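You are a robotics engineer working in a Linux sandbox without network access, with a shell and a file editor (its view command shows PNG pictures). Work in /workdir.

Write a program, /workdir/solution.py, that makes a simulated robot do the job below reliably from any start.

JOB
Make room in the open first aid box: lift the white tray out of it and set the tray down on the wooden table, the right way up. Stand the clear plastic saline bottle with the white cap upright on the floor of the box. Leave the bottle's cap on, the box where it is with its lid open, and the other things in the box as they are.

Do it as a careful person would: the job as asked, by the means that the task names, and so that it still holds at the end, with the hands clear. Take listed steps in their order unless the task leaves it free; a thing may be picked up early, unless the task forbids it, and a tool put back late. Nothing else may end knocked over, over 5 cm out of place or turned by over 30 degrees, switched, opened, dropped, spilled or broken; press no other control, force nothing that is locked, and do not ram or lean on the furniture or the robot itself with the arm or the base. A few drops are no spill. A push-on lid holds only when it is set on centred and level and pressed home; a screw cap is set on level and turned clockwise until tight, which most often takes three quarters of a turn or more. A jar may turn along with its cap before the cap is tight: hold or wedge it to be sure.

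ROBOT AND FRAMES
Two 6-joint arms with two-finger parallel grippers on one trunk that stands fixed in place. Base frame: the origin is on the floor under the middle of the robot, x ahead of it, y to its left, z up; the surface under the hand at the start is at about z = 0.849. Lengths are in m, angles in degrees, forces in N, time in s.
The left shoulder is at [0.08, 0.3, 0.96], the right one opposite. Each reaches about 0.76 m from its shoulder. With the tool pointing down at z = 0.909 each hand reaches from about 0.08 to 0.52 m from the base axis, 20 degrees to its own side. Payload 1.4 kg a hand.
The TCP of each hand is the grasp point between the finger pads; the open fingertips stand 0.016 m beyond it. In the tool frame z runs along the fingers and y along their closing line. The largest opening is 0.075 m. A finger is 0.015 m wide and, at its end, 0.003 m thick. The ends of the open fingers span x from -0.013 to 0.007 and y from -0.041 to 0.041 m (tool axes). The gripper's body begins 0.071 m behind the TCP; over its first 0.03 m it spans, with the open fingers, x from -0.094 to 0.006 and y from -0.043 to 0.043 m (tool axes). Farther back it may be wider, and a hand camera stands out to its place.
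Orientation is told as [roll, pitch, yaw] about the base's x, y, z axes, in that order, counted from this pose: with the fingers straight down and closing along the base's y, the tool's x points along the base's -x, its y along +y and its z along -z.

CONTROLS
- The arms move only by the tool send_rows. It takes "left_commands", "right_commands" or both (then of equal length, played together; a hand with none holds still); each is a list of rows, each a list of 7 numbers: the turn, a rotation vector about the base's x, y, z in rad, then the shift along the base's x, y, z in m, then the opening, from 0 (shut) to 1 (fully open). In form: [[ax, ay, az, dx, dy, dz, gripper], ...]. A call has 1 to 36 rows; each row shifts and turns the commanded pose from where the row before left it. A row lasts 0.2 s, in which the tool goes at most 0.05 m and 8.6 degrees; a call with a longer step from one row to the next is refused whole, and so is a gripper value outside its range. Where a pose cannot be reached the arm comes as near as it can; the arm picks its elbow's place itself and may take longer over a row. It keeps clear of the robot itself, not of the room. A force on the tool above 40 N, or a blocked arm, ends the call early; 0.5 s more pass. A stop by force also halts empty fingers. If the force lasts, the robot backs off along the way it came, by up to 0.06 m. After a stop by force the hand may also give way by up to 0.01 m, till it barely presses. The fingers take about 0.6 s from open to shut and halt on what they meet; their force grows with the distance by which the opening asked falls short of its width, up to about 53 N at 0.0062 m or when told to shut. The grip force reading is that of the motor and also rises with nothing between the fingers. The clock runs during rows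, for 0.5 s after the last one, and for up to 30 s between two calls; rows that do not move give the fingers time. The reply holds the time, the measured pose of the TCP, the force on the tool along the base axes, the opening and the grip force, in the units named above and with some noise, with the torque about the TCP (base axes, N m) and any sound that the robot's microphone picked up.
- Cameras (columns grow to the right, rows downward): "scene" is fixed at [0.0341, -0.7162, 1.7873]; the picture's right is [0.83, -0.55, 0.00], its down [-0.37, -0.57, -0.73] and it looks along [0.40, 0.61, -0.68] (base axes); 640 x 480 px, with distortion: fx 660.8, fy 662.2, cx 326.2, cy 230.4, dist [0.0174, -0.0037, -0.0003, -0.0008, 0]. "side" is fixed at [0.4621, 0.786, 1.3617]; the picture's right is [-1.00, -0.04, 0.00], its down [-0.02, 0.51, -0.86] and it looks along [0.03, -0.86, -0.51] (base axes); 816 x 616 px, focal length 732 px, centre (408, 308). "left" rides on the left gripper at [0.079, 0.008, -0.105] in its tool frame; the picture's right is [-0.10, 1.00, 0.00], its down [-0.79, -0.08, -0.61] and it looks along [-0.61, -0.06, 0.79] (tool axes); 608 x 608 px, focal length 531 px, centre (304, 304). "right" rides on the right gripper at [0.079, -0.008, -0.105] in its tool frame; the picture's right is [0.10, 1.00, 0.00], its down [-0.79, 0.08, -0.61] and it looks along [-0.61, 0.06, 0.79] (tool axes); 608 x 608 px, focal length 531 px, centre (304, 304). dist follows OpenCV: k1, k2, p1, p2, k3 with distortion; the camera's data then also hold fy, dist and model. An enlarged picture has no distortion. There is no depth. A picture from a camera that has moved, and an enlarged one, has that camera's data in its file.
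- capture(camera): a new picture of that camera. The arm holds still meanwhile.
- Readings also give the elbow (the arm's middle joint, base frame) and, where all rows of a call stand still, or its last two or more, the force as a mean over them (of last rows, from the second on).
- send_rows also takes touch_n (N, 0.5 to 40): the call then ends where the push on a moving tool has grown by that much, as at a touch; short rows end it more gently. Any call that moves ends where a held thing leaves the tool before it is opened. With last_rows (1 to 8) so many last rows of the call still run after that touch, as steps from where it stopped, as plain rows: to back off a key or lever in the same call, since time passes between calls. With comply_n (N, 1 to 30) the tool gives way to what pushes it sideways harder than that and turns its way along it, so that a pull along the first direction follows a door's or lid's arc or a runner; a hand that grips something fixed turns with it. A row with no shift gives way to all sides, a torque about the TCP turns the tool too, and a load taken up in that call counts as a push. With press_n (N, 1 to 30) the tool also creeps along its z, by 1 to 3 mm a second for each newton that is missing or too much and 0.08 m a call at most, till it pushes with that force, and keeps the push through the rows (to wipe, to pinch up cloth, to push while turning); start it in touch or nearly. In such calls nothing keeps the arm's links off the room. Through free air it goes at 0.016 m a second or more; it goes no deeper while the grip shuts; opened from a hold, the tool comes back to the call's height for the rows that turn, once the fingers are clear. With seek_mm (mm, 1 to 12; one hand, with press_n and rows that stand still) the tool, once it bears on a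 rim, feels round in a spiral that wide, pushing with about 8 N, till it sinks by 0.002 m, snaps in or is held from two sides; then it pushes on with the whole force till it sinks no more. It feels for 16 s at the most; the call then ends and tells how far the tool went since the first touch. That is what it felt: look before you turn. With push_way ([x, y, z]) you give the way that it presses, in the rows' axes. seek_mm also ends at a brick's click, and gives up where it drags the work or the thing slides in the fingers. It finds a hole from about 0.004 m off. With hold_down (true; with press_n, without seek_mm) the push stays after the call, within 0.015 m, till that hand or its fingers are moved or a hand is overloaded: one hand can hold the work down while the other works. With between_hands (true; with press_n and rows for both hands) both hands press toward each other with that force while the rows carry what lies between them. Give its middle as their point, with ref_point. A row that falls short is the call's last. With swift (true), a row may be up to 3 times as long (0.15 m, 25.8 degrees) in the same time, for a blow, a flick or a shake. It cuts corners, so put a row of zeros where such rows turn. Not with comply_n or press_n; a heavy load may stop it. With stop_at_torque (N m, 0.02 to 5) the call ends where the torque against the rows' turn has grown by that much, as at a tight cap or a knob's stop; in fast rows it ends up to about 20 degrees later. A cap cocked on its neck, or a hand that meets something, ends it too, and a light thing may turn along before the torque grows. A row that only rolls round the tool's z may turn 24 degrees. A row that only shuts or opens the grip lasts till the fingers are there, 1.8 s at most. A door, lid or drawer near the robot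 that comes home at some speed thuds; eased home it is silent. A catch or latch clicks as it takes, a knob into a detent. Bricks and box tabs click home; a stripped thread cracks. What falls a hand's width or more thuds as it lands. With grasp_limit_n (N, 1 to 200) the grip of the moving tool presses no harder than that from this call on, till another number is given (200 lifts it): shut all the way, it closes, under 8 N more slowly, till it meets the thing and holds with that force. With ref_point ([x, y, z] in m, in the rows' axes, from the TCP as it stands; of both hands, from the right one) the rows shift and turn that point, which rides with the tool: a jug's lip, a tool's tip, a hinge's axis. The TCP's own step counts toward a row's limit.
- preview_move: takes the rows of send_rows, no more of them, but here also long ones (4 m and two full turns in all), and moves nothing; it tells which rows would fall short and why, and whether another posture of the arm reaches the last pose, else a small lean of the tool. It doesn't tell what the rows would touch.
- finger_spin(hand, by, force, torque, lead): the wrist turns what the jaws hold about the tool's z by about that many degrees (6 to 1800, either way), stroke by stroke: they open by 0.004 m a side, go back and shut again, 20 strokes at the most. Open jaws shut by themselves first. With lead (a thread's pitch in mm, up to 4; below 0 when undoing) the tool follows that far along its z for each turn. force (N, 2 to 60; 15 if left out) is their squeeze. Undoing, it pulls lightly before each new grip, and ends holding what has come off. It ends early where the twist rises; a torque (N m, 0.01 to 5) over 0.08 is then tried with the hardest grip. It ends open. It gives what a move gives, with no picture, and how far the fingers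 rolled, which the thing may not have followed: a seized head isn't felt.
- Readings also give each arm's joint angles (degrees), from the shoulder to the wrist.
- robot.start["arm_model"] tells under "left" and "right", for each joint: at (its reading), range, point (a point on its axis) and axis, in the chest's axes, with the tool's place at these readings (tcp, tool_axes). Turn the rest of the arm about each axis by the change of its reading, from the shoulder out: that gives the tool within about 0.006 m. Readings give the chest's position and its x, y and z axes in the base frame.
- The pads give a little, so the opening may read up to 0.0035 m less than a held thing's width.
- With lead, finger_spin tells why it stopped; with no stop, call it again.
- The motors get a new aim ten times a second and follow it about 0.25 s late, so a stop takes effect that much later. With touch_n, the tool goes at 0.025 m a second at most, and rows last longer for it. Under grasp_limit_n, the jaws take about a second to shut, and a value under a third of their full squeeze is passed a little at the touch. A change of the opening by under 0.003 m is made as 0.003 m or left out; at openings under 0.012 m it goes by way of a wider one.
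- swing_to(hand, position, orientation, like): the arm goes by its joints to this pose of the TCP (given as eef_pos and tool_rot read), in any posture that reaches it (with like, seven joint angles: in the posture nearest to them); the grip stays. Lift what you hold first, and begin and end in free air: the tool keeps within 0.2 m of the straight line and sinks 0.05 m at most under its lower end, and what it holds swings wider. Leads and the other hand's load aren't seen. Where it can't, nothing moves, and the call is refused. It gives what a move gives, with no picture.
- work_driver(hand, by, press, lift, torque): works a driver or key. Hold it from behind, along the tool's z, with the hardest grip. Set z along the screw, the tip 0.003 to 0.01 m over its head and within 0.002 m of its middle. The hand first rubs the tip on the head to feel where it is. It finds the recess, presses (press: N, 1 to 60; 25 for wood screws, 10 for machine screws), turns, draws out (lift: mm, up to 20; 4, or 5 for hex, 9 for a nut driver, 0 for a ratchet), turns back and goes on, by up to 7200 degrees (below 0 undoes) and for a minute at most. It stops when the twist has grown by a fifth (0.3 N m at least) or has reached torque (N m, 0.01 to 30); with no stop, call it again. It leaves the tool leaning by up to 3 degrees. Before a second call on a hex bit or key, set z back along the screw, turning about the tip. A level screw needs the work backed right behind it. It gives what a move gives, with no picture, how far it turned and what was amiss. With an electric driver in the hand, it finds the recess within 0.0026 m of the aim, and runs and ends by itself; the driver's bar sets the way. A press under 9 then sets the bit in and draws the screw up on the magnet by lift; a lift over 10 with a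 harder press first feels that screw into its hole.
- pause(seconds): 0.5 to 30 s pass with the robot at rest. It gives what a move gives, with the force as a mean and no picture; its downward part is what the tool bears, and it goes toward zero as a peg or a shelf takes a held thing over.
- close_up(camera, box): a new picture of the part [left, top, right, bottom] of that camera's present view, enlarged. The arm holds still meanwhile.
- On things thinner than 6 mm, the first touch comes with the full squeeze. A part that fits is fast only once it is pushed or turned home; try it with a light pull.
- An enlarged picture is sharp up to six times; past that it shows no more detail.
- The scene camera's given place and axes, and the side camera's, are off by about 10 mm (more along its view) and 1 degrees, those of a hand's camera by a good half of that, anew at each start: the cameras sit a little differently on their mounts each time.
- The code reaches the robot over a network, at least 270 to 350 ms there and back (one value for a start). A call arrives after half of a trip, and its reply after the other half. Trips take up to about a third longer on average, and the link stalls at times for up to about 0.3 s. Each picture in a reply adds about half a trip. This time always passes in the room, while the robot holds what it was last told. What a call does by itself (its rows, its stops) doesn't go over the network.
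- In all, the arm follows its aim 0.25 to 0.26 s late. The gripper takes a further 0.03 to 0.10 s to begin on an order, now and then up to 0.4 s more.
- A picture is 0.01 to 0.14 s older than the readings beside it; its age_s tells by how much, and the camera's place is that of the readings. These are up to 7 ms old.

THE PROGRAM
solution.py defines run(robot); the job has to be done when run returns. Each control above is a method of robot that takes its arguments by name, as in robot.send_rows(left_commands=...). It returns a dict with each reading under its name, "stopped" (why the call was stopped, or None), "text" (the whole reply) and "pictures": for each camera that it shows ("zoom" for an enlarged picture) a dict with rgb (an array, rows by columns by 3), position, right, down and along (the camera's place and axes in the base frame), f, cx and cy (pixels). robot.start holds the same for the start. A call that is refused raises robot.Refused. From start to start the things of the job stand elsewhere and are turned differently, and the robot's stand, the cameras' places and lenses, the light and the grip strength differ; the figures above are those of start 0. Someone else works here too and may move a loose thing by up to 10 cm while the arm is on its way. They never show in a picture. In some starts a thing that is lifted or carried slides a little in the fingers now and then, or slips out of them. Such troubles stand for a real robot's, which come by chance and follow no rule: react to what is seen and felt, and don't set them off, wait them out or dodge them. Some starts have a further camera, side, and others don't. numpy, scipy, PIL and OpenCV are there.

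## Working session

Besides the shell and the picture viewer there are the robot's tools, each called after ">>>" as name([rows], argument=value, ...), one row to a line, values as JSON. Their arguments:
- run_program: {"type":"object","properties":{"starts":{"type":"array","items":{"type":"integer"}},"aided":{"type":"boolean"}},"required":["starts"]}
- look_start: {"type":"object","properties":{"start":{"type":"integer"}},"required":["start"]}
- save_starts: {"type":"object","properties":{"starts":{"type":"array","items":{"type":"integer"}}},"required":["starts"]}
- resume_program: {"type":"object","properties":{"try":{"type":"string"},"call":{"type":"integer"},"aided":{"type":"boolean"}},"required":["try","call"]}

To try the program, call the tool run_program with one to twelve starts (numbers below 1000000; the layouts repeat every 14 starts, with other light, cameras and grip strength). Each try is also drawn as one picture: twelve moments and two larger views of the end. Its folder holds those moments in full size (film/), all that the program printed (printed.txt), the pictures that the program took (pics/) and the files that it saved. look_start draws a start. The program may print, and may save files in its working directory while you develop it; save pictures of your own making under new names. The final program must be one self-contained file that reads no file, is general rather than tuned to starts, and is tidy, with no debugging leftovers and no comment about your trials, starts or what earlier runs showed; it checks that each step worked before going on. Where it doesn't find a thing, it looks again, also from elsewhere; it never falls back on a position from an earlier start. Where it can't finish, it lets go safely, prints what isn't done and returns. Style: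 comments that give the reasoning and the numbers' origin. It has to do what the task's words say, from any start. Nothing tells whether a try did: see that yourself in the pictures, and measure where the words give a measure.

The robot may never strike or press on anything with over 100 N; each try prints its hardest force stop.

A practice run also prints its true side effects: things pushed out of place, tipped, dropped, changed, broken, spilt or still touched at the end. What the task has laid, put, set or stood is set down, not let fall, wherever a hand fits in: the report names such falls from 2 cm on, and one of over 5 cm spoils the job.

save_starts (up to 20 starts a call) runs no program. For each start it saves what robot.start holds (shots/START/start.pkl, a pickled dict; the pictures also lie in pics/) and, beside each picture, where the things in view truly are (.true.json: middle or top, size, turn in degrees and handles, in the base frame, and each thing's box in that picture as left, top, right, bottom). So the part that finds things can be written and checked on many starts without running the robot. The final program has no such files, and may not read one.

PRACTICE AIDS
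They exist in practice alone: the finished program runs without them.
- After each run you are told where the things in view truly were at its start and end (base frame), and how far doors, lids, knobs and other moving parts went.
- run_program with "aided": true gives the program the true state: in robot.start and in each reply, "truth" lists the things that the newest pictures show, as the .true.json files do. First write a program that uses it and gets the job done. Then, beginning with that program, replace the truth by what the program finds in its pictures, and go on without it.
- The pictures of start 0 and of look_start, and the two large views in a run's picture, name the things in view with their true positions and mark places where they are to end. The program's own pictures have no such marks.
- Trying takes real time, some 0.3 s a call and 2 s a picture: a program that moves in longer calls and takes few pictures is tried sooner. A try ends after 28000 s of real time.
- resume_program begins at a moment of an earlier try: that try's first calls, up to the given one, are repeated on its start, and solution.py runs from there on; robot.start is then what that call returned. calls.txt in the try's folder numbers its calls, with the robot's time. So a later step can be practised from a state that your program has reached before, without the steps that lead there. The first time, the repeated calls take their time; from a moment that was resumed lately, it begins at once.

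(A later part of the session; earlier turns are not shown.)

>>> run_program(starts=[34,35,36,37,38,39,40,41,42,43,44,45], aided=true)

```text
start 34: the program ran to its end; ended at 294 s after 136 calls; force stops 0; side effects: none; picture: runs/012_start34/film.png
truly, at the start (base frame, m): white tray middle [0.608, 0.163, 0.962], turned -90.0 degrees; wooden table top [0.7, -0.161, 0.854], turned -90.0 degrees; clear saline bottle middle [0.462, -0.062, 0.923], turned -35.0 degrees; first aid box top [0.608, 0.098, 0.857], turned -90.0 degrees; green balm jar middle [0.575, 0.112, 0.882], turned -70.0 degrees; balm jar lid middle [0.575, 0.112, 0.904], turned -70.0 degrees; clear saline bottle cap middle [0.462, -0.062, 0.987], turned -35.0 degrees; white tape cover middle [0.615, -0.142, 0.868], turned -70.0 degrees; tape spool middle [0.615, -0.142, 0.868], turned -70.0 degrees; first aid box middle [0.611, 0.098, 0.917], turned -90.0 degrees; gauze packet middle [0.692, -0.259, 0.859]; dark green carton middle [0.636, 0.119, 0.888], turned -89.0 degrees; light blue carton middle [0.633, 0.075, 0.89], turned -89.0 degrees; bandage roll middle [0.709, -0.167, 0.867]; short bandage roll middle [0.755, -0.134, 0.867]; white tape cover middle [0.75, -0.093, 0.868], turned -140.0 degrees
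truly, at the end (base frame, m): white tray middle [0.543, 0.345, 0.87], turned -100.0 degrees; wooden table top [0.7, -0.161, 0.854], turned -90.0 degrees; clear saline bottle middle [0.603, 0.172, 0.926], turned -5.0 degrees; first aid box top [0.608, 0.1, 0.857], turned -91.0 degrees; clear saline bottle cap middle [0.603, 0.172, 0.99], turned -5.0 degrees; balm jar lid middle [0.575, 0.115, 0.904], turned -71.0 degrees; green balm jar middle [0.575, 0.115, 0.882], turned -71.0 degrees; first aid box middle [0.612, 0.1, 0.917], turned -91.0 degrees
truly, parts that move: first aid box lid turns from 0 (shut) to 115 (open) degrees: 115 at the start, 115 to 115 on the way, 115 at the end; red carrying handle turns from 0 (shut) to 90 (open) degrees: 0 at the start, 0 to 0.1 on the way, 0.1 at the end; red latch turns from 0 (shut) to 80 (open) degrees: -20 at the start, -20 to -20 on the way, -20 at the end
touch 0.006 7.0 [2.9 0.1 1.4] 0.9
touch 0.006 4.1 [ 1.9 -1.1 -1.9] 0.4
Done: the tray is on the table and the bottle stands in the box.
calls 137 real 448s cpu 70s

start 35: the program ran to its end; ended at 366 s after 158 calls; force stops 0; side effects: none; picture: runs/012_start35/film.png
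truly, at the start (base frame, m): white tray middle [0.533, 0.134, 0.952], turned -96.0 degrees; wooden table top [0.636, -0.234, 0.844], turned -96.0 degrees; clear saline bottle middle [0.395, -0.231, 0.913], turned -64.0 degrees; first aid box top [0.527, 0.07, 0.847], turned -96.0 degrees; white tape cover middle [0.554, -0.206, 0.858], turned -76.0 degrees; tape spool middle [0.554, -0.206, 0.858], turned -76.0 degrees; gauze packet middle [0.618, -0.331, 0.849]; bandage roll middle [0.645, -0.241, 0.856]; clear saline bottle cap middle [0.395, -0.231, 0.977], turned -64.0 degrees; short bandage roll middle [0.693, -0.213, 0.857]; white tape cover middle [0.693, -0.172, 0.858], turned -146.0 degrees; tape spool middle [0.693, -0.172, 0.858], turned -146.0 degrees; balm jar lid middle [0.495, 0.088, 0.894], turned -76.0 degrees; green balm jar middle [0.495, 0.088, 0.872], turned -76.0 degrees; bandage roll middle [0.746, -0.372, 0.857]; dark green carton middle [0.557, 0.088, 0.878], turned -95.0 degrees
truly, at the end (base frame, m): white tray middle [0.44, 0.297, 0.86], turned -170.0 degrees; wooden table top [0.636, -0.234, 0.844], turned -96.0 degrees; clear saline bottle middle [0.528, 0.141, 0.916], turned -25.0 degrees; first aid box top [0.527, 0.07, 0.847], turned -96.0 degrees; clear saline bottle cap middle [0.528, 0.141, 0.98], turned -25.0 degrees; balm jar lid middle [0.495, 0.088, 0.894], turned -76.0 degrees; white tape cover middle [0.554, -0.206, 0.858], turned -76.0 degrees; tape spool middle [0.554, -0.206, 0.858], turned -76.0 degrees; green balm jar middle [0.495, 0.088, 0.872], turned -76.0 degrees; first aid box middle [0.53, 0.069, 0.907], turned -96.0 degrees; dark green carton middle [0.557, 0.088, 0.878], turned -95.0 degrees; gauze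 packet middle [0.618, -0.331, 0.849]; light blue carton middle [0.549, 0.045, 0.88], turned -95.0 degrees; bandage roll middle [0.645, -0.241, 0.856]
truly, parts that move: red latch turns from 0 (shut) to 80 (open) degrees: -20 at the start, -20 to -20 on the way, -20 at the end; first aid box lid turns from 0 (shut) to 115 (open) degrees: 115 at the start, 115 to 115 on the way, 115 at the end; red carrying handle turns from 0 (shut) to 90 (open) degrees: 0 at the start, 0 to 0.1 on the way, 0.1 at the end
touch 0.006 6.7 [-0.2  2.5  1.9] 0.3
touch 0.006 4.2 [ 1.7 -1.5 -2. ] 0.4
Done: the tray is on the table and the bottle stands in the box.
calls 159 real 464s cpu 60s

start 36: the program ran to its end; ended at 291 s after 132 calls; force stops 0; side effects: none; picture: runs/012_start36/film.png
truly, at the start (base frame, m): white tray middle [0.54, 0.203, 0.95], turned -95.0 degrees; wooden table top [0.646, -0.188, 0.842], turned -95.0 degrees; clear saline bottle middle [0.441, -0.221, 0.911], turned 86.0 degrees; clear saline bottle cap middle [0.441, -0.221, 0.975], turned 86.0 degrees; balm jar lid middle [0.502, 0.156, 0.892], turned -75.0 degrees; green balm jar middle [0.502, 0.156, 0.87], turned -75.0 degrees; first aid box middle [0.537, 0.138, 0.905], turned -95.0 degrees; white tape cover middle [0.563, -0.162, 0.856], turned -75.0 degrees; tape spool middle [0.563, -0.162, 0.856], turned -75.0 degrees; dark green carton middle [0.564, 0.158, 0.876], turned -94.0 degrees; light blue carton middle [0.556, 0.114, 0.878], turned -94.0 degrees; gauze packet middle [0.629, -0.286, 0.847]; bandage roll middle [0.654, -0.195, 0.854]; short bandage roll middle [0.702, -0.167, 0.855]; white tape cover middle [0.701, -0.126, 0.856], turned -145.0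 degrees; tape spool middle [0.701, -0.126, 0.856], turned -145.0 degrees
truly, at the end (base frame, m): white tray middle [0.424, -0.079, 0.858], turned -110.0 degrees; wooden table top [0.646, -0.188, 0.842], turned -95.0 degrees; clear saline bottle middle [0.538, 0.215, 0.914], turned 130.0 degrees; clear saline bottle cap middle [0.538, 0.215, 0.978], turned 130.0 degrees; balm jar lid middle [0.502, 0.156, 0.892], turned -75.0 degrees; green balm jar middle [0.502, 0.156, 0.87], turned -75.0 degrees; first aid box middle [0.537, 0.139, 0.905], turned -95.0 degrees; dark green carton middle [0.564, 0.158, 0.876], turned -94.0 degrees; white tape cover middle [0.563, -0.162, 0.856], turned -75.0 degrees; tape spool middle [0.563, -0.162, 0.856], turned -75.0 degrees; light blue carton middle [0.557, 0.114, 0.878], turned -94.0 degrees; gauze packet middle [0.629, -0.286, 0.847]
truly, parts that move: first aid box lid turns from 0 (shut) to 115 (open) degrees: 115 at the start, 115 to 115 on the way, 115 at the end; red carrying handle turns from 0 (shut) to 90 (open) degrees: 0 at the start, 0 to 0.2 on the way, 0.2 at the end; red latch turns from 0 (shut) to 80 (open) degrees: -20 at the start, -20 to -20 on the way, -20 at the end
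touch 0.006 5.8 [-0.6 -0.2  0.3] 0.1
touch 0.006 3.4 [ 2.  -1.3 -2.5] 0.4
touch 0.01 7.8 [ 4.7 -4.5 -2.1] 1.5
Done: the tray is on the table and the bottle stands in the box.
calls 133 real 416s cpu 55s

start 37: the program ran to its end; ended at 265 s after 120 calls; force stops 0; side effects: none; picture: runs/012_start37/film.png
truly, at the start (base frame, m): white tray middle [0.552, 0.311, 0.963], turned -90.0 degrees; wooden table top [0.693, -0.192, 0.855], turned -90.0 degrees; clear saline bottle middle [0.379, -0.021, 0.924], turned 143.0 degrees; first aid box top [0.552, 0.246, 0.858], turned -90.0 degrees; green balm jar middle [0.518, 0.261, 0.883], turned -70.0 degrees; balm jar lid middle [0.518, 0.261, 0.905], turned -70.0 degrees; white tape cover middle [0.608, -0.173, 0.869], turned -70.0 degrees; tape spool middle [0.608, -0.173, 0.869], turned -70.0 degrees; first aid box middle [0.555, 0.246, 0.918], turned -90.0 degrees; dark green carton middle [0.58, 0.268, 0.889], turned -89.0 degrees; light blue carton middle [0.576, 0.224, 0.891], turned -89.0 degrees; gauze packet middle [0.685, -0.291, 0.86]; clear saline bottle cap middle [0.379, -0.021, 0.988], turned 143.0 degrees; bandage roll middle [0.702, -0.198, 0.868]; short bandage roll middle [0.747, -0.166, 0.868]; white tape cover middle [0.742, -0.125, 0.869], turned -140.0 degrees
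truly, at the end (base frame, m): white tray middle [0.552, 0.311, 0.963], turned -90.0 degrees; wooden table top [0.693, -0.192, 0.855], turned -90.0 degrees; clear saline bottle middle [0.379, -0.021, 0.924], turned 143.0 degrees; first aid box top [0.552, 0.246, 0.858], turned -90.0 degrees; balm jar lid middle [0.518, 0.261, 0.905], turned -70.0 degrees; clear saline bottle cap middle [0.379, -0.021, 0.988], turned 143.0 degrees; green balm jar middle [0.518, 0.261, 0.883], turned -70.0 degrees; first aid box middle [0.555, 0.246, 0.918], turned -90.0 degrees; dark green carton middle [0.58, 0.268, 0.889], turned -89.0 degrees; light blue carton middle [0.576, 0.224, 0.891], turned -89.0 degrees; white tape cover middle [0.608, -0.173, 0.869], turned -70.0 degrees; tape spool middle [0.608, -0.173, 0.869], turned -70.0 degrees; first aid box lid middle [0.707, 0.246, 1.048], turned to 115.0 degrees (shut 0.0, open 115.0); red latch middle [0.713, 0.246, 1.137], turned to -20.0 degrees (shut 0.0, open 80.0)
truly, parts that move: first aid box lid turns from 0 (shut) to 115 (open) degrees: 115 at the start, 115 to 115 on the way, 115 at the end; red carrying handle turns from 0 (shut) to 90 (open) degrees: 0 at the start, 0 to 0 on the way, 0 at the end; red latch turns from 0 (shut) to 80 (open) degrees: -20 at the start, -20 to -20 on the way, -20 at the end
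Trouble: the tray is not where it was.
Trouble: the tray is not where it was.
Trouble: the tray is not where it was.
Trouble: the tray is not where it was.
Not done: the tray has not been seen standing on the table.
Not done: the bottle has not been seen standing in the box.
calls 121 real 343s cpu 55s

start 38: the program ran to its end; ended at 180 s after 68 calls; force stops 0; side effects: none; picture: runs/012_start38/film.png
truly, at the start (base frame, m): white tray middle [0.51, 0.208, 0.951], turned -89.0 degrees; wooden table top [0.696, -0.111, 0.843], turned -89.0 degrees; clear saline bottle middle [0.485, -0.191, 0.912], turned 170.0 degrees; clear saline bottle cap middle [0.485, -0.191, 0.976], turned 170.0 degrees; balm jar lid middle [0.478, 0.157, 0.893], turned -69.0 degrees; green balm jar middle [0.478, 0.157, 0.871], turned -69.0 degrees; first aid box middle [0.515, 0.144, 0.906], turned -89.0 degrees; dark green carton middle [0.539, 0.166, 0.877], turned -88.0 degrees; light blue carton middle [0.537, 0.122, 0.879], turned -88.0 degrees; white tape cover middle [0.61, -0.094, 0.857], turned -69.0 degrees; tape spool middle [0.61, -0.094, 0.857], turned -69.0 degrees; gauze packet middle [0.69, -0.21, 0.848]; bandage roll middle [0.705, -0.117, 0.855]; red carrying handle middle [0.668, 0.146, 1.008], turned to 0.0 degrees (shut 0.0, open 90.0); short bandage roll middle [0.75, -0.084, 0.856]; first aid box lid middle [0.667, 0.147, 1.036], turned to 115.0 degrees (shut 0.0, open 115.0)
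truly, at the end (base frame, m): white tray middle [0.515, 0.199, 0.951], turned -89.0 degrees; wooden table top [0.696, -0.111, 0.843], turned -89.0 degrees; clear saline bottle middle [0.485, -0.191, 0.912], turned 170.0 degrees; clear saline bottle cap middle [0.485, -0.191, 0.976], turned 170.0 degrees; balm jar lid middle [0.482, 0.156, 0.893], turned -69.0 degrees; green balm jar middle [0.482, 0.156, 0.871], turned -69.0 degrees; first aid box middle [0.519, 0.143, 0.906], turned -89.0 degrees; dark green carton middle [0.543, 0.165, 0.877], turned -88.0 degrees; light blue carton middle [0.541, 0.121, 0.879], turned -88.0 degrees
truly, parts that move: red carrying handle turns from 0 (shut) to 90 (open) degrees: 0 at the start, 0 to 0.1 on the way, 0.1 at the end; first aid box lid turns from 0 (shut) to 115 (open) degrees: 115 at the start, 115 to 115 on the way, 115 at the end; red latch turns from 0 (shut) to 80 (open) degrees: -20 at the start, -20 to -20 on the way, -20 at the end
Trouble: the left arm has no free way.
Trouble: the left arm has no free way.
Trouble: the left arm has no free way.
Trouble: the left arm has no free way.
Not done: the tray has not been seen standing on the table.
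Not done: the bottle has not been seen standing in the box.
calls 69 real 293s cpu 48s

start 39: the program ran to its end; ended at 285 s after 138 calls; force stops 0; side effects: none; picture: runs/012_start39/film.png
truly, at the start (base frame, m): white tray middle [0.482, 0.169, 0.965], turned -87.0 degrees; wooden table top [0.684, -0.144, 0.858], turned -87.0 degrees; clear saline bottle middle [0.392, -0.172, 0.927], turned -57.0 degrees; first aid box top [0.485, 0.104, 0.861], turned -87.0 degrees; clear saline bottle cap middle [0.392, -0.172, 0.99], turned -57.0 degrees; green balm jar middle [0.451, 0.117, 0.886], turned -67.0 degrees; balm jar lid middle [0.451, 0.117, 0.908], turned -67.0 degrees; dark green carton middle [0.512, 0.127, 0.892], turned -86.0 degrees; first aid box middle [0.489, 0.105, 0.92], turned -87.0 degrees; light blue carton middle [0.511, 0.083, 0.894], turned -86.0 degrees; white tape cover middle [0.598, -0.13, 0.871], turned -67.0 degrees; tape spool middle [0.598, -0.13, 0.871], turned -67.0 degrees; gauze packet middle [0.681, -0.243, 0.863]; bandage roll middle [0.693, -0.15, 0.87]; red carrying handle middle [0.642, 0.112, 1.022], turned to 0.0 degrees (shut 0.0, open 90.0); first aid box lid middle [0.641, 0.113, 1.05], turned to 115.0 degrees (shut 0.0, open 115.0)
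truly, at the end (base frame, m): white tray middle [0.398, 0.338, 0.873], turned -170.0 degrees; wooden table top [0.684, -0.144, 0.858], turned -87.0 degrees; clear saline bottle middle [0.483, 0.176, 0.93], turned -19.0 degrees; first aid box top [0.486, 0.104, 0.861], turned -87.0 degrees; clear saline bottle cap middle [0.483, 0.176, 0.993], turned -19.0 degrees; balm jar lid middle [0.451, 0.117, 0.908], turned -67.0 degrees; green balm jar middle [0.451, 0.117, 0.886], turned -67.0 degrees; first aid box middle [0.489, 0.105, 0.92], turned -87.0 degrees; dark green carton middle [0.512, 0.127, 0.892], turned -86.0 degrees; light blue carton middle [0.511, 0.083, 0.894], turned -86.0 degrees; first aid box lid middle [0.641, 0.113, 1.05], turned to 115.0 degrees (shut 0.0, open 115.0); red latch middle [0.647, 0.113, 1.139], turned to -20.0 degrees (shut 0.0, open 80.0); red carrying handle middle [0.642, 0.113, 1.022], turned to 0.1 degrees (shut 0.0, open 90.0); white tape cover middle [0.598, -0.13, 0.871], turned -67.0 degrees; tape spool middle [0.598, -0.13, 0.871], turned -67.0 degrees
truly, parts that move: red carrying handle turns from 0 (shut) to 90 (open) degrees: 0 at the start, 0 to 0.1 on the way, 0.1 at the end; first aid box lid turns from 0 (shut) to 115 (open) degrees: 115 at the start, 115 to 115 on the way, 115 at the end; red latch turns from 0 (shut) to 80 (open) degrees: -20 at the start, -20 to -20 on the way, -20 at the end
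touch 0.006 5.5 [-0.8  1.1 -0.1] 0.4
touch 0.006 4.4 [ 1.6 -3.9 -1.6] 0.7
Done: the tray is on the table and the bottle stands in the box.
calls 139 real 396s cpu 51s

start 40: the program ran to its end; ended at 296 s after 130 calls; force stops 0; side effects: none; picture: runs/012_start40/film.png
truly, at the start (base frame, m): white tray middle [0.502, 0.095, 0.967], turned -96.0 degrees; clear saline bottle middle [0.435, -0.258, 0.928], turned 173.0 degrees; clear saline bottle cap middle [0.435, -0.258, 0.992], turned 173.0 degrees; green balm jar middle [0.464, 0.048, 0.887], turned -76.0 degrees; balm jar lid middle [0.464, 0.048, 0.909], turned -76.0 degrees; dark green carton middle [0.526, 0.049, 0.893], turned -95.0 degrees; first aid box middle [0.499, 0.03, 0.922], turned -96.0 degrees; light blue carton middle [0.518, 0.005, 0.895], turned -95.0 degrees; white tape cover middle [0.632, -0.224, 0.873], turned -76.0 degrees; tape spool middle [0.632, -0.224, 0.873], turned -76.0 degrees; gauze packet middle [0.697, -0.349, 0.864]; red carrying handle middle [0.652, 0.014, 1.024], turned to 0.0 degrees (shut 0.0, open 90.0); first aid box lid middle [0.651, 0.015, 1.052], turned to 115.0 degrees (shut 0.0, open 115.0); bandage roll middle [0.723, -0.259, 0.872]
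truly, at the end (base frame, m): white tray middle [0.71, 0.249, 0.875], turned -101.0 degrees; wooden table top [0.715, -0.252, 0.859], turned -96.0 degrees; clear saline bottle middle [0.497, 0.105, 0.931], turned -171.0 degrees; clear saline bottle cap middle [0.497, 0.105, 0.995], turned -171.0 degrees; balm jar lid middle [0.464, 0.05, 0.909], turned -76.0 degrees; green balm jar middle [0.464, 0.05, 0.887], turned -76.0 degrees; first aid box middle [0.499, 0.032, 0.922], turned -96.0 degrees; dark green carton middle [0.526, 0.05, 0.893], turned -95.0 degrees; light blue carton middle [0.518, 0.007, 0.895], turned -95.0 degrees
truly, parts that move: red carrying handle turns from 0 (shut) to 90 (open) degrees: 0 at the start, 0 to 0.1 on the way, 0.1 at the end; first aid box lid turns from 0 (shut) to 115 (open) degrees: 115 at the start, 115 to 115 on the way, 115 at the end; red latch turns from 0 (shut) to 80 (open) degrees: -20 at the start, -20 to -20 on the way, -20 at the end
touch 0.006 6.2 [3.9 0.6 1. ] 1.0
touch 0.006 5.3 [ 2.3  0.9 -0.9] 0.8
Done: the tray is on the table and the bottle stands in the box.
calls 131 real 408s cpu 53s

start 41: the program ran to its end; ended at 293 s after 133 calls; force stops 0; side effects: none; picture: runs/012_start41/film.png
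truly, at the start (base frame, m): white tray middle [0.574, 0.209, 0.954], turned -95.0 degrees; wooden table top [0.672, -0.258, 0.847], turned -95.0 degrees; clear saline bottle middle [0.359, -0.054, 0.916], turned -29.0 degrees; balm jar lid middle [0.536, 0.163, 0.897], turned -75.0 degrees; green balm jar middle [0.536, 0.163, 0.875], turned -75.0 degrees; white tape cover middle [0.589, -0.231, 0.86], turned -75.0 degrees; tape spool middle [0.589, -0.231, 0.86], turned -75.0 degrees; first aid box middle [0.571, 0.145, 0.909], turned -95.0 degrees; dark green carton middle [0.598, 0.164, 0.881], turned -94.0 degrees; light blue carton middle [0.59, 0.12, 0.883], turned -94.0 degrees; gauze packet middle [0.654, -0.355, 0.852]; clear saline bottle cap middle [0.359, -0.054, 0.979], turned -29.0 degrees; bandage roll middle [0.68, -0.265, 0.859]; short bandage roll middle [0.728, -0.237, 0.859]; white tape cover middle [0.727, -0.195, 0.86], turned -145.0 degrees; tape spool middle [0.727, -0.195, 0.86], turned -145.0 degrees
truly, at the end (base frame, m): white tray middle [0.532, -0.113, 0.862], turned -149.0 degrees; wooden table top [0.672, -0.258, 0.847], turned -95.0 degrees; clear saline bottle middle [0.572, 0.218, 0.919], turned 12.0 degrees; first aid box top [0.568, 0.145, 0.85], turned -95.0 degrees; clear saline bottle cap middle [0.572, 0.218, 0.982], turned 12.0 degrees; balm jar lid middle [0.536, 0.163, 0.897], turned -75.0 degrees; green balm jar middle [0.536, 0.163, 0.875], turned -75.0 degrees; first aid box middle [0.572, 0.145, 0.909], turned -95.0 degrees; white tape cover middle [0.589, -0.231, 0.86], turned -75.0 degrees; tape spool middle [0.589, -0.231, 0.86], turned -75.0 degrees; dark green carton middle [0.598, 0.164, 0.881], turned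 -94.0 degrees; light blue carton middle [0.591, 0.12, 0.883], turned -94.0 degrees
truly, parts that move: first aid box lid turns from 0 (shut) to 115 (open) degrees: 115 at the start, 115 to 115 on the way, 115 at the end; red carrying handle turns from 0 (shut) to 90 (open) degrees: 0 at the start, 0 to 0.1 on the way, 0.1 at the end; red latch turns from 0 (shut) to 80 (open) degrees: -20 at the start, -20 to -20 on the way, -20 at the end
touch 0.006 6.4 [0.2 0.6 0.8] 0.5
touch 0.006 5.0 [ 2.6 -4.2 -0.7] 0.8
Done: the tray is on the table and the bottle stands in the box.
calls 134 real 422s cpu 58s

start 42: the program ran to its end; ended at 265 s after 131 calls; force stops 0; side effects: none; picture: runs/012_start42/film.png
truly, at the start (base frame, m): white tray middle [0.567, 0.308, 0.956], turned -87.0 degrees; wooden table top [0.73, -0.15, 0.849], turned -87.0 degrees; clear saline bottle middle [0.564, -0.026, 0.918], turned -137.0 degrees; green balm jar middle [0.536, 0.256, 0.877], turned -67.0 degrees; balm jar lid middle [0.536, 0.256, 0.899], turned -67.0 degrees; first aid box middle [0.573, 0.243, 0.912], turned -87.0 degrees; dark green carton middle [0.597, 0.266, 0.883], turned -86.0 degrees; white tape cover middle [0.644, -0.135, 0.863], turned -67.0 degrees; tape spool middle [0.644, -0.135, 0.862], turned -67.0 degrees; light blue carton middle [0.595, 0.222, 0.885], turned -86.0 degrees; gauze packet middle [0.727, -0.249, 0.854]; clear saline bottle cap middle [0.564, -0.026, 0.982], turned -137.0 degrees; bandage roll middle [0.739, -0.156, 0.861]; short bandage roll middle [0.783, -0.121, 0.862]; white tape cover middle [0.776, -0.08, 0.863], turned -137.0 degrees; tape spool middle [0.776, -0.08, 0.862], turned -137.0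 degrees
truly, at the end (base frame, m): white tray middle [0.482, -0.134, 0.864], turned -160.0 degrees; wooden table top [0.73, -0.15, 0.849], turned -87.0 degrees; clear saline bottle middle [0.563, 0.314, 0.921], turned -102.0 degrees; clear saline bottle cap middle [0.563, 0.314, 0.985], turned -102.0 degrees; balm jar lid middle [0.536, 0.256, 0.899], turned -67.0 degrees; green balm jar middle [0.536, 0.256, 0.877], turned -67.0 degrees; first aid box middle [0.573, 0.243, 0.912], turned -87.0 degrees; dark green carton middle [0.597, 0.266, 0.883], turned -86.0 degrees; light blue carton middle [0.595, 0.222, 0.885], turned -86.0 degrees
truly, parts that move: first aid box lid turns from 0 (shut) to 115 (open) degrees: 115 at the start, 115 to 115 on the way, 115 at the end; red carrying handle turns from 0 (shut) to 90 (open) degrees: 0 at the start, 0 to 0.1 on the way, 0.1 at the end; red latch turns from 0 (shut) to 80 (open) degrees: -20 at the start, -20 to -20 on the way, -20 at the end
touch 0.006 11.0 [3.8 0.7 5.5] 1.9
touch 0.006 4.5 [ 1.  -0.1 -1.3] 0.6
Done: the tray is on the table and the bottle stands in the box.
calls 132 real 396s cpu 56s

start 43: the program ran to its end; ended at 291 s after 132 calls; force stops 0; side effects: none; picture: runs/012_start43/film.png
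truly, at the start (base frame, m): white tray middle [0.546, 0.069, 0.962], turned -93.0 degrees; wooden table top [0.674, -0.227, 0.855], turned -93.0 degrees; clear saline bottle middle [0.353, -0.207, 0.924], turned -159.0 degrees; clear saline bottle cap middle [0.353, -0.207, 0.988], turned -159.0 degrees; white tape cover middle [0.59, -0.204, 0.869], turned -73.0 degrees; tape spool middle [0.59, -0.204, 0.868], turned -73.0 degrees; gauze packet middle [0.662, -0.325, 0.86]; bandage roll middle [0.683, -0.233, 0.867]; green balm jar middle [0.51, 0.02, 0.883], turned -73.0 degrees; light blue carton middle [0.567, -0.02, 0.891], turned -92.0 degrees; dark green carton middle [0.572, 0.024, 0.889], turned -92.0 degrees; first aid box middle [0.547, 0.004, 0.918], turned -93.0 degrees; short bandage roll middle [0.73, -0.202, 0.868]; white tape cover middle [0.727, -0.161, 0.869], turned -143.0 degrees; tape spool middle [0.727, -0.161, 0.868], turned -143.0 degrees; bandage roll middle [0.792, -0.357, 0.867]
truly, at the end (base frame, m): white tray middle [0.549, 0.261, 0.87], turned -120.0 degrees; wooden table top [0.674, -0.227, 0.855], turned -93.0 degrees; clear saline bottle middle [0.54, 0.075, 0.927], turned -124.0 degrees; first aid box top [0.543, 0.004, 0.858], turned -93.0 degrees; clear saline bottle cap middle [0.54, 0.075, 0.991], turned -124.0 degrees; white tape cover middle [0.59, -0.204, 0.869], turned -73.0 degrees; tape spool middle [0.59, -0.204, 0.868], turned -73.0 degrees; balm jar lid middle [0.511, 0.02, 0.905], turned -73.0 degrees; green balm jar middle [0.511, 0.02, 0.883], turned -73.0 degrees
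truly, parts that move: first aid box lid turns from 0 (shut) to 115 (open) degrees: 115 at the start, 115 to 115 on the way, 115 at the end; red latch turns from 0 (shut) to 80 (open) degrees: -20 at the start, -20 to -20 on the way, -20 at the end; red carrying handle turns from 0 (shut) to 90 (open) degrees: 0 at the start, 0 to 0.1 on the way, 0.1 at the end
touch 0.006 8.4 [5.8 1.4 3.3] 1.3
touch 0.006 5.4 [ 1.8 -2.5 -0.6] 0.6
Done: the tray is on the table and the bottle stands in the box.
calls 133 real 406s cpu 57s

start 44: the program ran to its end; ended at 180 s after 64 calls; force stops 0; side effects: none; picture: runs/012_start44/film.png
truly, at the start (base frame, m): white tray middle [0.482, 0.227, 0.954], turned -89.0 degrees; wooden table top [0.728, -0.092, 0.847], turned -89.0 degrees; clear saline bottle middle [0.408, -0.022, 0.916], turned 164.0 degrees; balm jar lid middle [0.449, 0.176, 0.897], turned -69.0 degrees; green balm jar middle [0.449, 0.176, 0.875], turned -69.0 degrees; first aid box middle [0.486, 0.162, 0.909], turned -89.0 degrees; dark green carton middle [0.511, 0.184, 0.881], turned -88.0 degrees; light blue carton middle [0.508, 0.14, 0.883], turned -88.0 degrees; clear saline bottle cap middle [0.408, -0.022, 0.979], turned 164.0 degrees; white tape cover middle [0.643, -0.074, 0.86], turned -69.0 degrees; tape spool middle [0.643, -0.074, 0.86], turned -69.0 degrees; gauze packet middle [0.722, -0.19, 0.852]; red carrying handle middle [0.64, 0.165, 1.011], turned to 0.0 degrees (shut 0.0, open 90.0); first aid box lid middle [0.639, 0.165, 1.039], turned to 115.0 degrees (shut 0.0, open 115.0); bandage roll middle [0.737, -0.098, 0.859]; red latch middle [0.645, 0.165, 1.128], turned to -20.0 degrees (shut 0.0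, open 80.0)
truly, at the end (base frame, m): white tray middle [0.483, 0.223, 0.954], turned -89.0 degrees; wooden table top [0.728, -0.092, 0.847], turned -89.0 degrees; clear saline bottle middle [0.408, -0.022, 0.916], turned 164.0 degrees; balm jar lid middle [0.45, 0.177, 0.897], turned -69.0 degrees; clear saline bottle cap middle [0.408, -0.022, 0.979], turned 164.0 degrees; green balm jar middle [0.45, 0.177, 0.875], turned -69.0 degrees; first aid box middle [0.487, 0.163, 0.909], turned -89.0 degrees; dark green carton middle [0.511, 0.185, 0.881], turned -88.0 degrees; light blue carton middle [0.508, 0.141, 0.883], turned -88.0 degrees; first aid box lid middle [0.639, 0.165, 1.039], turned to 115.0 degrees (shut 0.0, open 115.0); red latch middle [0.645, 0.165, 1.128], turned to -20.0 degrees (shut 0.0, open 80.0); red carrying handle middle [0.64, 0.165, 1.011], turned to 0.1 degrees (shut 0.0, open 90.0)
truly, parts that move: red carrying handle turns from 0 (shut) to 90 (open) degrees: 0 at the start, 0 to 0.1 on the way, 0.1 at the end; first aid box lid turns from 0 (shut) to 115 (open) degrees: 115 at the start, 115 to 115 on the way, 115 at the end; red latch turns from 0 (shut) to 80 (open) degrees: -20 at the start, -20 to -20 on the way, -20 at the end
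Trouble: the left arm has no free way.
Trouble: the left arm has no free way.
Trouble: the left arm has no free way.
Trouble: the left arm has no free way.
Not done: the tray has not been seen standing on the table.
Not done: the bottle has not been seen standing in the box.
calls 65 real 310s cpu 54s

start 45: the program ran to its end; ended at 296 s after 134 calls; force stops 0; side effects: none; picture: runs/012_start45/film.png
truly, at the start (base frame, m): white tray middle [0.552, 0.187, 0.966], turned -95.0 degrees; wooden table top [0.653, -0.254, 0.859], turned -95.0 degrees; clear saline bottle middle [0.489, -0.222, 0.928], turned -78.0 degrees; first aid box top [0.546, 0.123, 0.862], turned -95.0 degrees; clear saline bottle cap middle [0.489, -0.222, 0.991], turned -78.0 degrees; green balm jar middle [0.514, 0.14, 0.887], turned -75.0 degrees; balm jar lid middle [0.514, 0.14, 0.909], turned -75.0 degrees; white tape cover middle [0.57, -0.227, 0.872], turned -75.0 degrees; tape spool middle [0.57, -0.227, 0.872], turned -75.0 degrees; first aid box middle [0.55, 0.122, 0.921], turned -95.0 degrees; dark green carton middle [0.576, 0.142, 0.893], turned -94.0 degrees; light blue carton middle [0.569, 0.098, 0.895], turned -94.0 degrees; gauze packet middle [0.636, -0.351, 0.864]; bandage roll middle [0.662, -0.261, 0.871]; short bandage roll middle [0.71, -0.233, 0.871]; white tape cover middle [0.709, -0.191, 0.872], turned -145.0 degrees
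truly, at the end (base frame, m): white tray middle [0.432, -0.107, 0.874], turned -149.0 degrees; wooden table top [0.653, -0.254, 0.859], turned -95.0 degrees; clear saline bottle middle [0.548, 0.195, 0.931], turned -40.0 degrees; first aid box top [0.546, 0.123, 0.862], turned -95.0 degrees; clear saline bottle cap middle [0.548, 0.195, 0.994], turned -40.0 degrees; balm jar lid middle [0.514, 0.14, 0.909], turned -75.0 degrees; green balm jar middle [0.514, 0.14, 0.887], turned -75.0 degrees; white tape cover middle [0.57, -0.227, 0.872], turned -75.0 degrees; tape spool middle [0.57, -0.227, 0.872], turned -75.0 degrees; first aid box middle [0.55, 0.123, 0.921], turned -95.0 degrees; dark green carton middle [0.576, 0.142, 0.893], turned -94.0 degrees; light blue carton middle [0.569, 0.098, 0.895], turned -94.0 degrees; gauze packet middle [0.636, -0.351, 0.864]
truly, parts that move: first aid box lid turns from 0 (shut) to 115 (open) degrees: 115 at the start, 115 to 115 on the way, 115 at the end; red carrying handle turns from 0 (shut) to 90 (open) degrees: 0 at the start, 0 to 0.1 on the way, 0.1 at the end; red latch turns from 0 (shut) to 80 (open) degrees: -20 at the start, -20 to -20 on the way, -20 at the end
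touch 0.006 6.5 [1.1 0.6 0.8] 0.2
touch 0.006 5.1 [ 3.7 -1.3 -0.7] 1.1
Done: the tray is on the table and the bottle stands in the box.
calls 135 real 411s cpu 54s
```

```bash
cd /workdir/runs; for s in 37 38 44; do echo == $s; awk '/^PLAN/{f=1} f{print} /PRINT/{if(f) exit}' 012_start$s/log.txt | grep -v -E "^\[.*(close_up|capture)" | sed 's/errors.*//; s/  */ /g' | cut -c1-170; done
```

```text
== 37
PLAN tray places=2276 ('left', 48, array([-12. , -62.4, 23.5]), 'table', array([520., 15., 0.]), 10, 0.06) 0.4s 
[23] send_rows fingers<pick<_pick left n=4 t=65.3 F=[0.0, 0.9, 0.7] gap=0.028 gf=0.1 
 route [0. 0.] [0. 0.] 0.0s
[24] send_rows travel left n=13 t=68.9 F=[-3.5, 0.6, -1.5] gap=0.028 gf=0.0 
 miss [-0.2 0.2 -0.1 -0.3 -0.9 -2.9] q [ 7. 11. 93. 28. 95. 4.] trim [ 0.1 -0.1 0.2 1.5 0.6 1.5] at [ 529.9 252.3 1026.7]
 sight#16 left box@table +0.03 q=0.42 rel [ 1.4 -0.3 0. 0.8 6.4 0.6] now [539.1 251.4 854.5] yaw -2.1 tilt 0.3
 sight#17 left tray@box +0.00 q=0.21 rel [ 0.2 -0.6 0.3 -0.2 -6.8 -0.1] now [540.8 308.6 946.6] yaw -0.7 tilt 1.0
[26] send_rows straight left n=4 t=71.9 F=[2.7, -0.4, 0.7] gap=0.028 gf=0.0 
 miss [ 0.1 0.2 0.2 2.4 0.1 -0.8] q [ 8. 11. 92. 28. 96. 5.] trim [ 0. -0.2 0. -0.1 0.6 2.1] at [ 530.2 246.2 1028.4]
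[27] send_rows straight left n=6 t=74.0 F=[2.6, -0.4, 1.6] gap=0.028 gf=0.0 
 miss [ 0.2 0.4 0.2 0.1 0.5 -1.6] q [ 8. 11. 99. 22. 96. 5.] trim [-0.1 -0.5 -0.1 -0.2 0.3 3.2] at [527.9 246.5 997.7]
 sight#18 left tray@box -0.01 q=0.19 rel [-0. -0. -0. -0. 0. 0.] now [540.8 308.6 946.6] yaw -0.7 tilt 1.0
 sight#19 scene tray@box +0.06 q=0.34 rel [-0. -0. 0. 0.1 -0.3 0.2] now [540.8 308.7 946.7] yaw -0.6 tilt 1.0
[31] send_rows straight left n=6 t=78.9 F=[-0.2, -0.1, 2.4] gap=0.028 gf=0.0 
 miss [ 0.1 -0.2 -0.3 -0.5 -1. 1.7] q [ 8. 12. 105. 15. 96. 4.] trim [-0.1 -0.4 0.1 0.2 0.9 2. ] at [527.3 245.2 971.1]
[32] send_rows straight left n=3 t=80.5 F=[0.3, -0.4, 1.9] gap=0.028 gf=0.0 
 miss [ 0.1 0. -0.1 -1.1 0.8 0.8] q [ 8. 12. 105. 15. 96. 4.] trim [-0.2 -0.4 0.2 0.9 0.4 1.4] at [526.8 246.9 970.1]
 sight#20 left tray@box -0.00 q=0.20 rel [-0. -0. -0. -0. 0. -0.] now [540.8 308.7 946.7] yaw -0.6 tilt 1.0
PRINT Trouble: the tray is not where it was.
== 38
PLAN tray places=2140 ('left', 44, array([-30. , -26.2, 23.5]), 'table', array([695., 370., 0.]), -10, 0.06) 4.5s 
[28] send_rows fingers<pick<_pick left n=4 t=97.2 F=[-0.8, 0.9, -0.2] gap=0.028 gf=0.2 
 route [0. 0.] [0. 0.] 0.0s
[29] send_rows travel left n=13 t=100.7 F=[-3.4, 1.7, -2.5] gap=0.028 gf=0.0 
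 miss [-0.2 0.1 -0.1 1.6 -1.5 0.5] q [ 20. 11. 90. 37. 105. 15.] trim [ 0.1 0.1 0.1 0.1 1. -0. ] at [ 492.5 173.8 1024. ]
 sight#17 left box@table +0.04 q=0.50 rel [-0.4 0. 0.3 0.4 -0.8 0.1] now [521.9 137.1 847.4] yaw 0.4 tilt 0.1
 sight#18 left tray@box +0.01 q=0.23 rel [-0.2 -0.6 -0. -1.3 1.2 -0.4] now [518. 204.6 938. ] yaw 0.8 tilt 0.6
[31] send_rows straight left n=3 t=103.3 F=[3.3, -2.2, 1.8] gap=0.028 gf=0.1 
 miss [ 0.4 0.5 0.1 -0. 1.2 -4.6] q [ 20. 10. 93. 36. 105. 15.] trim [-0.2 -0.2 0.1 0.1 0.1 3.2] at [ 488.4 178.9 1016.7]
[32] send_rows straight left n=6 t=105.4 F=[2.2, -1.2, 1.3] gap=0.028 gf=0.0 
 miss [-0.1 -0.2 0.3 -1.1 0.5 4.6] q [ 20. 10. 99. 30. 105. 15.] trim [-0.1 -0.1 -0.1 0.9 -0.2 -0. ] at [487.3 178.3 995.9]
[33] send_rows straight left n=3 t=106.9 F=[1.1, -0.8, 0.5] gap=0.028 gf=0.0 
 miss [-0.2 -0.4 0. -0.5 -0.8 2.3] q [ 20. 10. 99. 29. 105. 15.] trim [ 0. 0.2 -0.2 1.3 0.3 -1.6] at [487.9 177. 993.6]
 sight#19 left tray@box +0.03 q=0.25 rel [-0.1 -0.2 0. -0. 1.5 -0.7] now [517.4 205.6 937.5] yaw 0.8 tilt 0.5
[35] send_rows straight left n=7 t=110.4 F=[-0.5, -0.9, 2.6] gap=0.028 gf=0.1 
 miss [ 0.1 0.4 -0.1 -0.2 1. -3.4] q [ 20. 11. 105. 22. 104. 15.] trim [-0.1 -0.1 -0.1 1.4 -0.4 0.7] at [487.6 179.8 957.5]
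[36] send_rows straight left n=3 t=111.8 F=[1.0, -0.3, 0.6] gap=0.028 gf=0.0 
 miss [ 0.2 0.1 -0.2 -0.2 -0.3 -2.3] q [ 20. 11. 105. 22. 104. 15.] trim [-0.2 -0.2 0.1 1.5 -0.2 2.4] at [487.6 178.5 958.5]
[37] send_rows straight left n=3 t=113.3 F=[2.1, -1.5, -1.6] gap=0.028 gf=0.2 
 miss [ 0. 0.3 0.1 -0.7 -0.1 -2.3] q [ 20. 11. 105. 22. 105. 15.] trim [-0.2 -0.4 -0. 2. -0.2 4. ] at [487.1 178.7 958.5]
[38] send_rows straight left n=3 t=114.7 F=[0.4, 0.9, -1.0] gap=0.028 gf=0.2 
 miss [ 0. 0.4 0.1 -1. 0. -2.5] q [ 20. 11. 105. 22. 105. 15.] trim [-0.2 -0.7 -0.1 2.7 -0.2 5.8] at [486.7 178.8 958.3]
 sight#20 left tray@box +0.07 q=0.42 rel [-0.2 0.1 -0. -0.1 -0.1 -0.8] now [517.4 205.8 937.2] yaw 0.8 tilt 0.5
[40] send_rows straight left n=3 t=117.3 F=[-0.9, 0.3, -1.1] gap=0.028 gf=0.0 
 miss [ 0.1 0.2 0.1 -0.2 -0.5 -1. ] q [ 20. 11. 105. 22. 105. 15.] trim [-0.3 -0.8 -0.1 2.8 0.2 6.5] at [487.5 178.4 959.5]
[41] send_rows fingers<pick<_pick left n=4 t=120.1 F=[0.3, -0.8, 0.4] gap=0.0018 gf=23.9 
[42] send_rows straight left n=15 t=124.0 F=[-0.6, 1.0, -2.8] gap=0.0018 gf=23.8 
 miss [-0.6 -0.5 -0.1 1.9 0.1 5.4] q [ 20. 10. 91. 36. 105. 16.] trim [ 0.1 -0.4 -0.1 1.5 0.1 2.7] at [ 489.4 172.5 1024.7]
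 sight#21 left tray@left +0.12 q=0.46 rel [ 0.2 -0. -0. 0.8 0.2 0.7] now [ 520.2 199.2 1003.2] yaw 0.7 tilt 0.4 tcp [-31. -26.2 21.9] lean 44
 sight#22 scene tray@left +0.19 q=0.43 rel [ 0.8 0. 0.7 0.3 -0.4 0.4] now [ 520.5 200.3 1003.2] yaw 1.3 tilt 1.0 tcp [-31.3 -26.1 22.2] lean 44
 sight#23 side tray@left +0.12 q=0.39 rel [-0. 0.1 0.1 -0.6 0. -1. ] now [ 520.1 200.8 1002.7] yaw 1.4 tilt 0.9 tcp [-31.2 -26.1 22.3] lean 44
PRINT Trouble: the left arm has no free way.
== 44
PLAN tray places=562 ('left', 44, array([-12. , -62.4, 23.5]), 'table', array([615., 405., 0.]), -30, 0.157) 2.2s 
[29] send_rows fingers<pick<_pick left n=4 t=100.4 F=[0.1, 2.5, 1.2] gap=0.0272 gf=0.0 
 route [0. 0.] [0. 0.] 0.0s
[30] send_rows travel left n=13 t=103.9 F=[-3.2, 2.4, -1.1] gap=0.0272 gf=0.1 
 miss [ 0.1 0.3 -0.1 -1.1 1.6 -0.9] q [ 22. 9. 94. 36. 105. 17.] trim [-0.2 -0.2 0.1 1.9 -0.8 2. ] at [ 475.6 164.5 1018.1]
 sight#22 left box@table +0.03 q=0.39 rel [ 1.5 -0.9 1. 5.8 7.6 6.1] now [490. 157.8 843.7] yaw 0.8 tilt 0.1
 sight#23 left tray@box +0.07 q=0.33 rel [-0.2 -0. -0.3 1.4 3. -0.6] now [490. 225.3 935.6] yaw 0.7 tilt 0.5
[32] send_rows straight left n=4 t=106.8 F=[-1.2, 0.7, -0.2] gap=0.0272 gf=0.0 
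 miss [-0.4 -0.2 -0. 2.2 -1.6 -0.2] q [ 22. 10. 93. 36. 105. 17.] trim [ 0.1 -0.1 0.1 0.4 0.3 2.1] at [ 481.1 161.1 1019.3]
[33] send_rows straight left n=6 t=108.9 F=[-0.1, 0.3, 1.6] gap=0.0272 gf=0.2 
 miss [-0.1 0.3 -0.2 -0.2 -1.2 -0.2] q [ 22. 10. 100. 30. 105. 17.] trim [ 0.2 -0.3 0.2 0.6 1.1 2.2] at [478.8 161.5 989.3]
 sight#24 left tray@box +0.06 q=0.31 rel [ 0.1 -0.2 0. 1. 1.2 0.7] now [490.4 225.4 935.5] yaw 0.7 tilt 0.5
[35] send_rows straight left n=6 t=111.9 F=[-0.5, -1.9, 2.2] gap=0.0272 gf=0.1 
 miss [ 0.1 -0. -0. -0.1 -0. 1. ] q [ 22. 11. 105. 23. 106. 17.] trim [ 0.1 -0.2 0.2 0.6 1.1 1.6] at [479.3 162.9 960.3]
 sight#25 left tray@box +0.02 q=0.30 rel [ 0. 0. 0. -0. 0.4 0.8] now [490.5 225.5 936.2] yaw 0.7 tilt 0.5
[37] send_rows fingers<pick<_pick left n=4 t=115.7 F=[-2.1, 0.2, 1.6] gap=0.002 gf=23.9 
[38] send_rows straight left n=15 t=119.6 F=[-0.6, -0.6, -3.7] gap=0.002 gf=23.7 
 miss [ 0.2 0.5 0.3 1.2 1.2 -4.3] q [ 23. 10. 92. 36. 107. 17.] trim [-0. -0.6 0.1 -0.2 0.3 4.6] at [ 481.5 161.1 1018.7]
 sight#26 left tray@left +0.09 q=0.72 rel [-1.2 5.7 0.3 -7.4 -0.6 -0.3] now [484.2 223. 991.3] yaw 1.2 tilt 6.7 tcp [ -7.6 -62.4 25.2] lean 50
 sight#27 scene tray@left +0.26 q=0.49 rel [-2.3 -4.9 -1.4 9.5 -0.3 3.9] now [492.5 221.5 995.1] yaw 0.0 tilt 4.0 tcp [ -9.1 -62.1 21.1] lean 46
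 sight#28 side tray@left +0.21 q=0.46 rel [ 0.4 -0.6 0.1 0.4 -0.5 -2.2] now [493.3 221.4 993.8] yaw 0.1 tilt 3.4 tcp [ -9.4 -62.1 21.2] lean 45
PRINT Trouble: the left arm has no free way.
```

```bash
cd /workdir/dev; export OMP_NUM_THREADS=1 OPENBLAS_NUM_THREADS=1; grep -h "^PLAN tray" ../runs/012*/log.txt | sed 's/errors.*//; s/  */ /g' | uniq; python3 pm.py 012_start38 012_start44 012_start40 012_start35
```

```text
PLAN tray places=2151 ('left', 48, array([-12. , -62.4, 23.5]), 'table', array([545., 340., 0.]), -10, 0.06) 2.4s 
PLAN tray places=0 None 0.1s 
PLAN tray places=187 ('left', 36, array([ -0. , -62.4, 23.5]), 'table', array([430., 310., 0.]), -10, 0.157) 0.6s 
PLAN tray places=577 ('left', 36, array([-12. , -62.4, 23.5]), 'table', array([425., -75., 0.]), -10, 0.06) 0.2s 
PLAN tray places=2276 ('left', 48, array([-12. , -62.4, 23.5]), 'table', array([520., 15., 0.]), 10, 0.06) 0.4s 
PLAN tray places=2444 ('left', 48, array([-12. , -62.4, 23.5]), 'table', array([520., -35., 0.]), 0, 0.06) 0.5s 
PLAN tray places=2470 ('left', 48, array([-12. , -62.4, 23.5]), 'table', array([520., -35., 0.]), 0, 0.06) 0.7s 
PLAN tray places=2460 ('left', 48, array([-12. , -62.4, 23.5]), 'table', array([520., -35., 0.]), 0, 0.06) 0.5s 
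PLAN tray places=2140 ('left', 44, array([-30. , -26.2, 23.5]), 'table', array([695., 370., 0.]), -10, 0.06) 4.5s 
PLAN tray places=1211 ('left', 28, array([ -0. , -62.4, 23.5]), 'table', array([400., 330., 0.]), -80, 0.06) 2.8s 
PLAN tray places=174 ('left', 44, array([-30. , -26.2, 23.5]), 'table', array([710., 250., 0.]), -10, 0.06) 1.0s 
PLAN tray places=1064 ('left', 44, array([ -0. , -62.4, 23.5]), 'table', array([ 535., -115., 0.]), -60, 0.06) 0.7s 
PLAN tray places=793 ('left', 36, array([-12. , -62.4, 23.5]), 'table', array([ 480., -130., 0.]), -60, 0.06) 0.4s 
PLAN tray places=1852 ('left', 48, array([-12. , -62.4, 23.5]), 'table', array([545., 265., 0.]), -20, 0.06) 1.9s 
PLAN tray places=562 ('left', 44, array([-12. , -62.4, 23.5]), 'table', array([615., 405., 0.]), -30, 0.157) 2.2s 
PLAN tray places=128 ('left', 36, array([-12. , -62.4, 23.5]), 'table', array([425., -95., 0.]), -20, 0.06) 0.2s 
```

View /workdir/tmp/a.png

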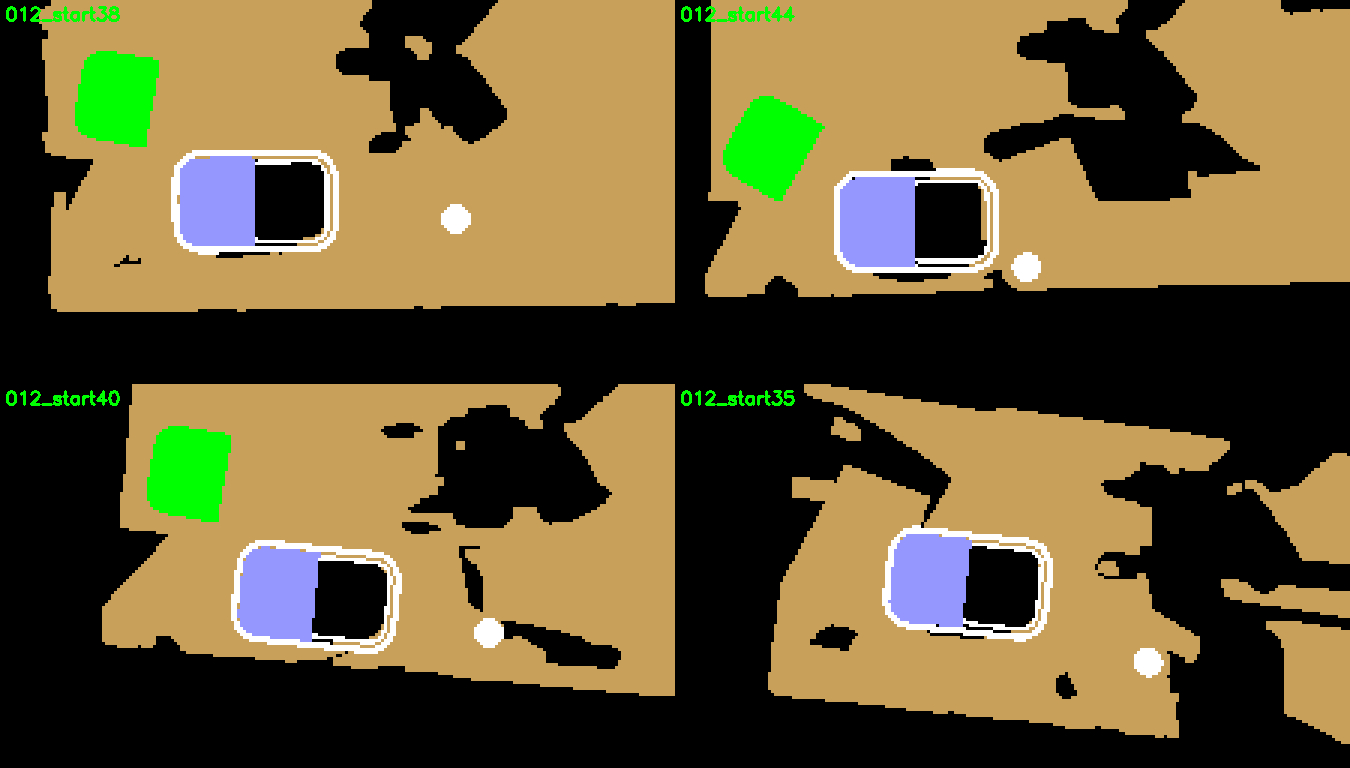

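```bash
cd /workdir/dev; export OMP_NUM_THREADS=1 OPENBLAS_NUM_THREADS=1; for s in 38 35; do awk '/^PLAN/{exit} /capture/{print}' ../runs/012_start$s/log.txt; done
```

```text
[5] capture search<locate scene
[11] capture search<locate scene
[15] capture view_with<calibrate left
[18] capture view_with<view left
[21] capture view_with<calibrate right
[24] capture view_with<view right
[26] capture glance_at_table<survey_table scene
[27] capture glance_at_table<survey_table side
[5] capture search<locate scene
[11] capture search<locate scene
[15] capture view_with<calibrate left
[18] capture view_with<view left
[21] capture view_with<calibrate right
[24] capture view_with<view right
[26] capture glance_at_table<survey_table scene
[27] capture glance_at_table<survey_table side
```

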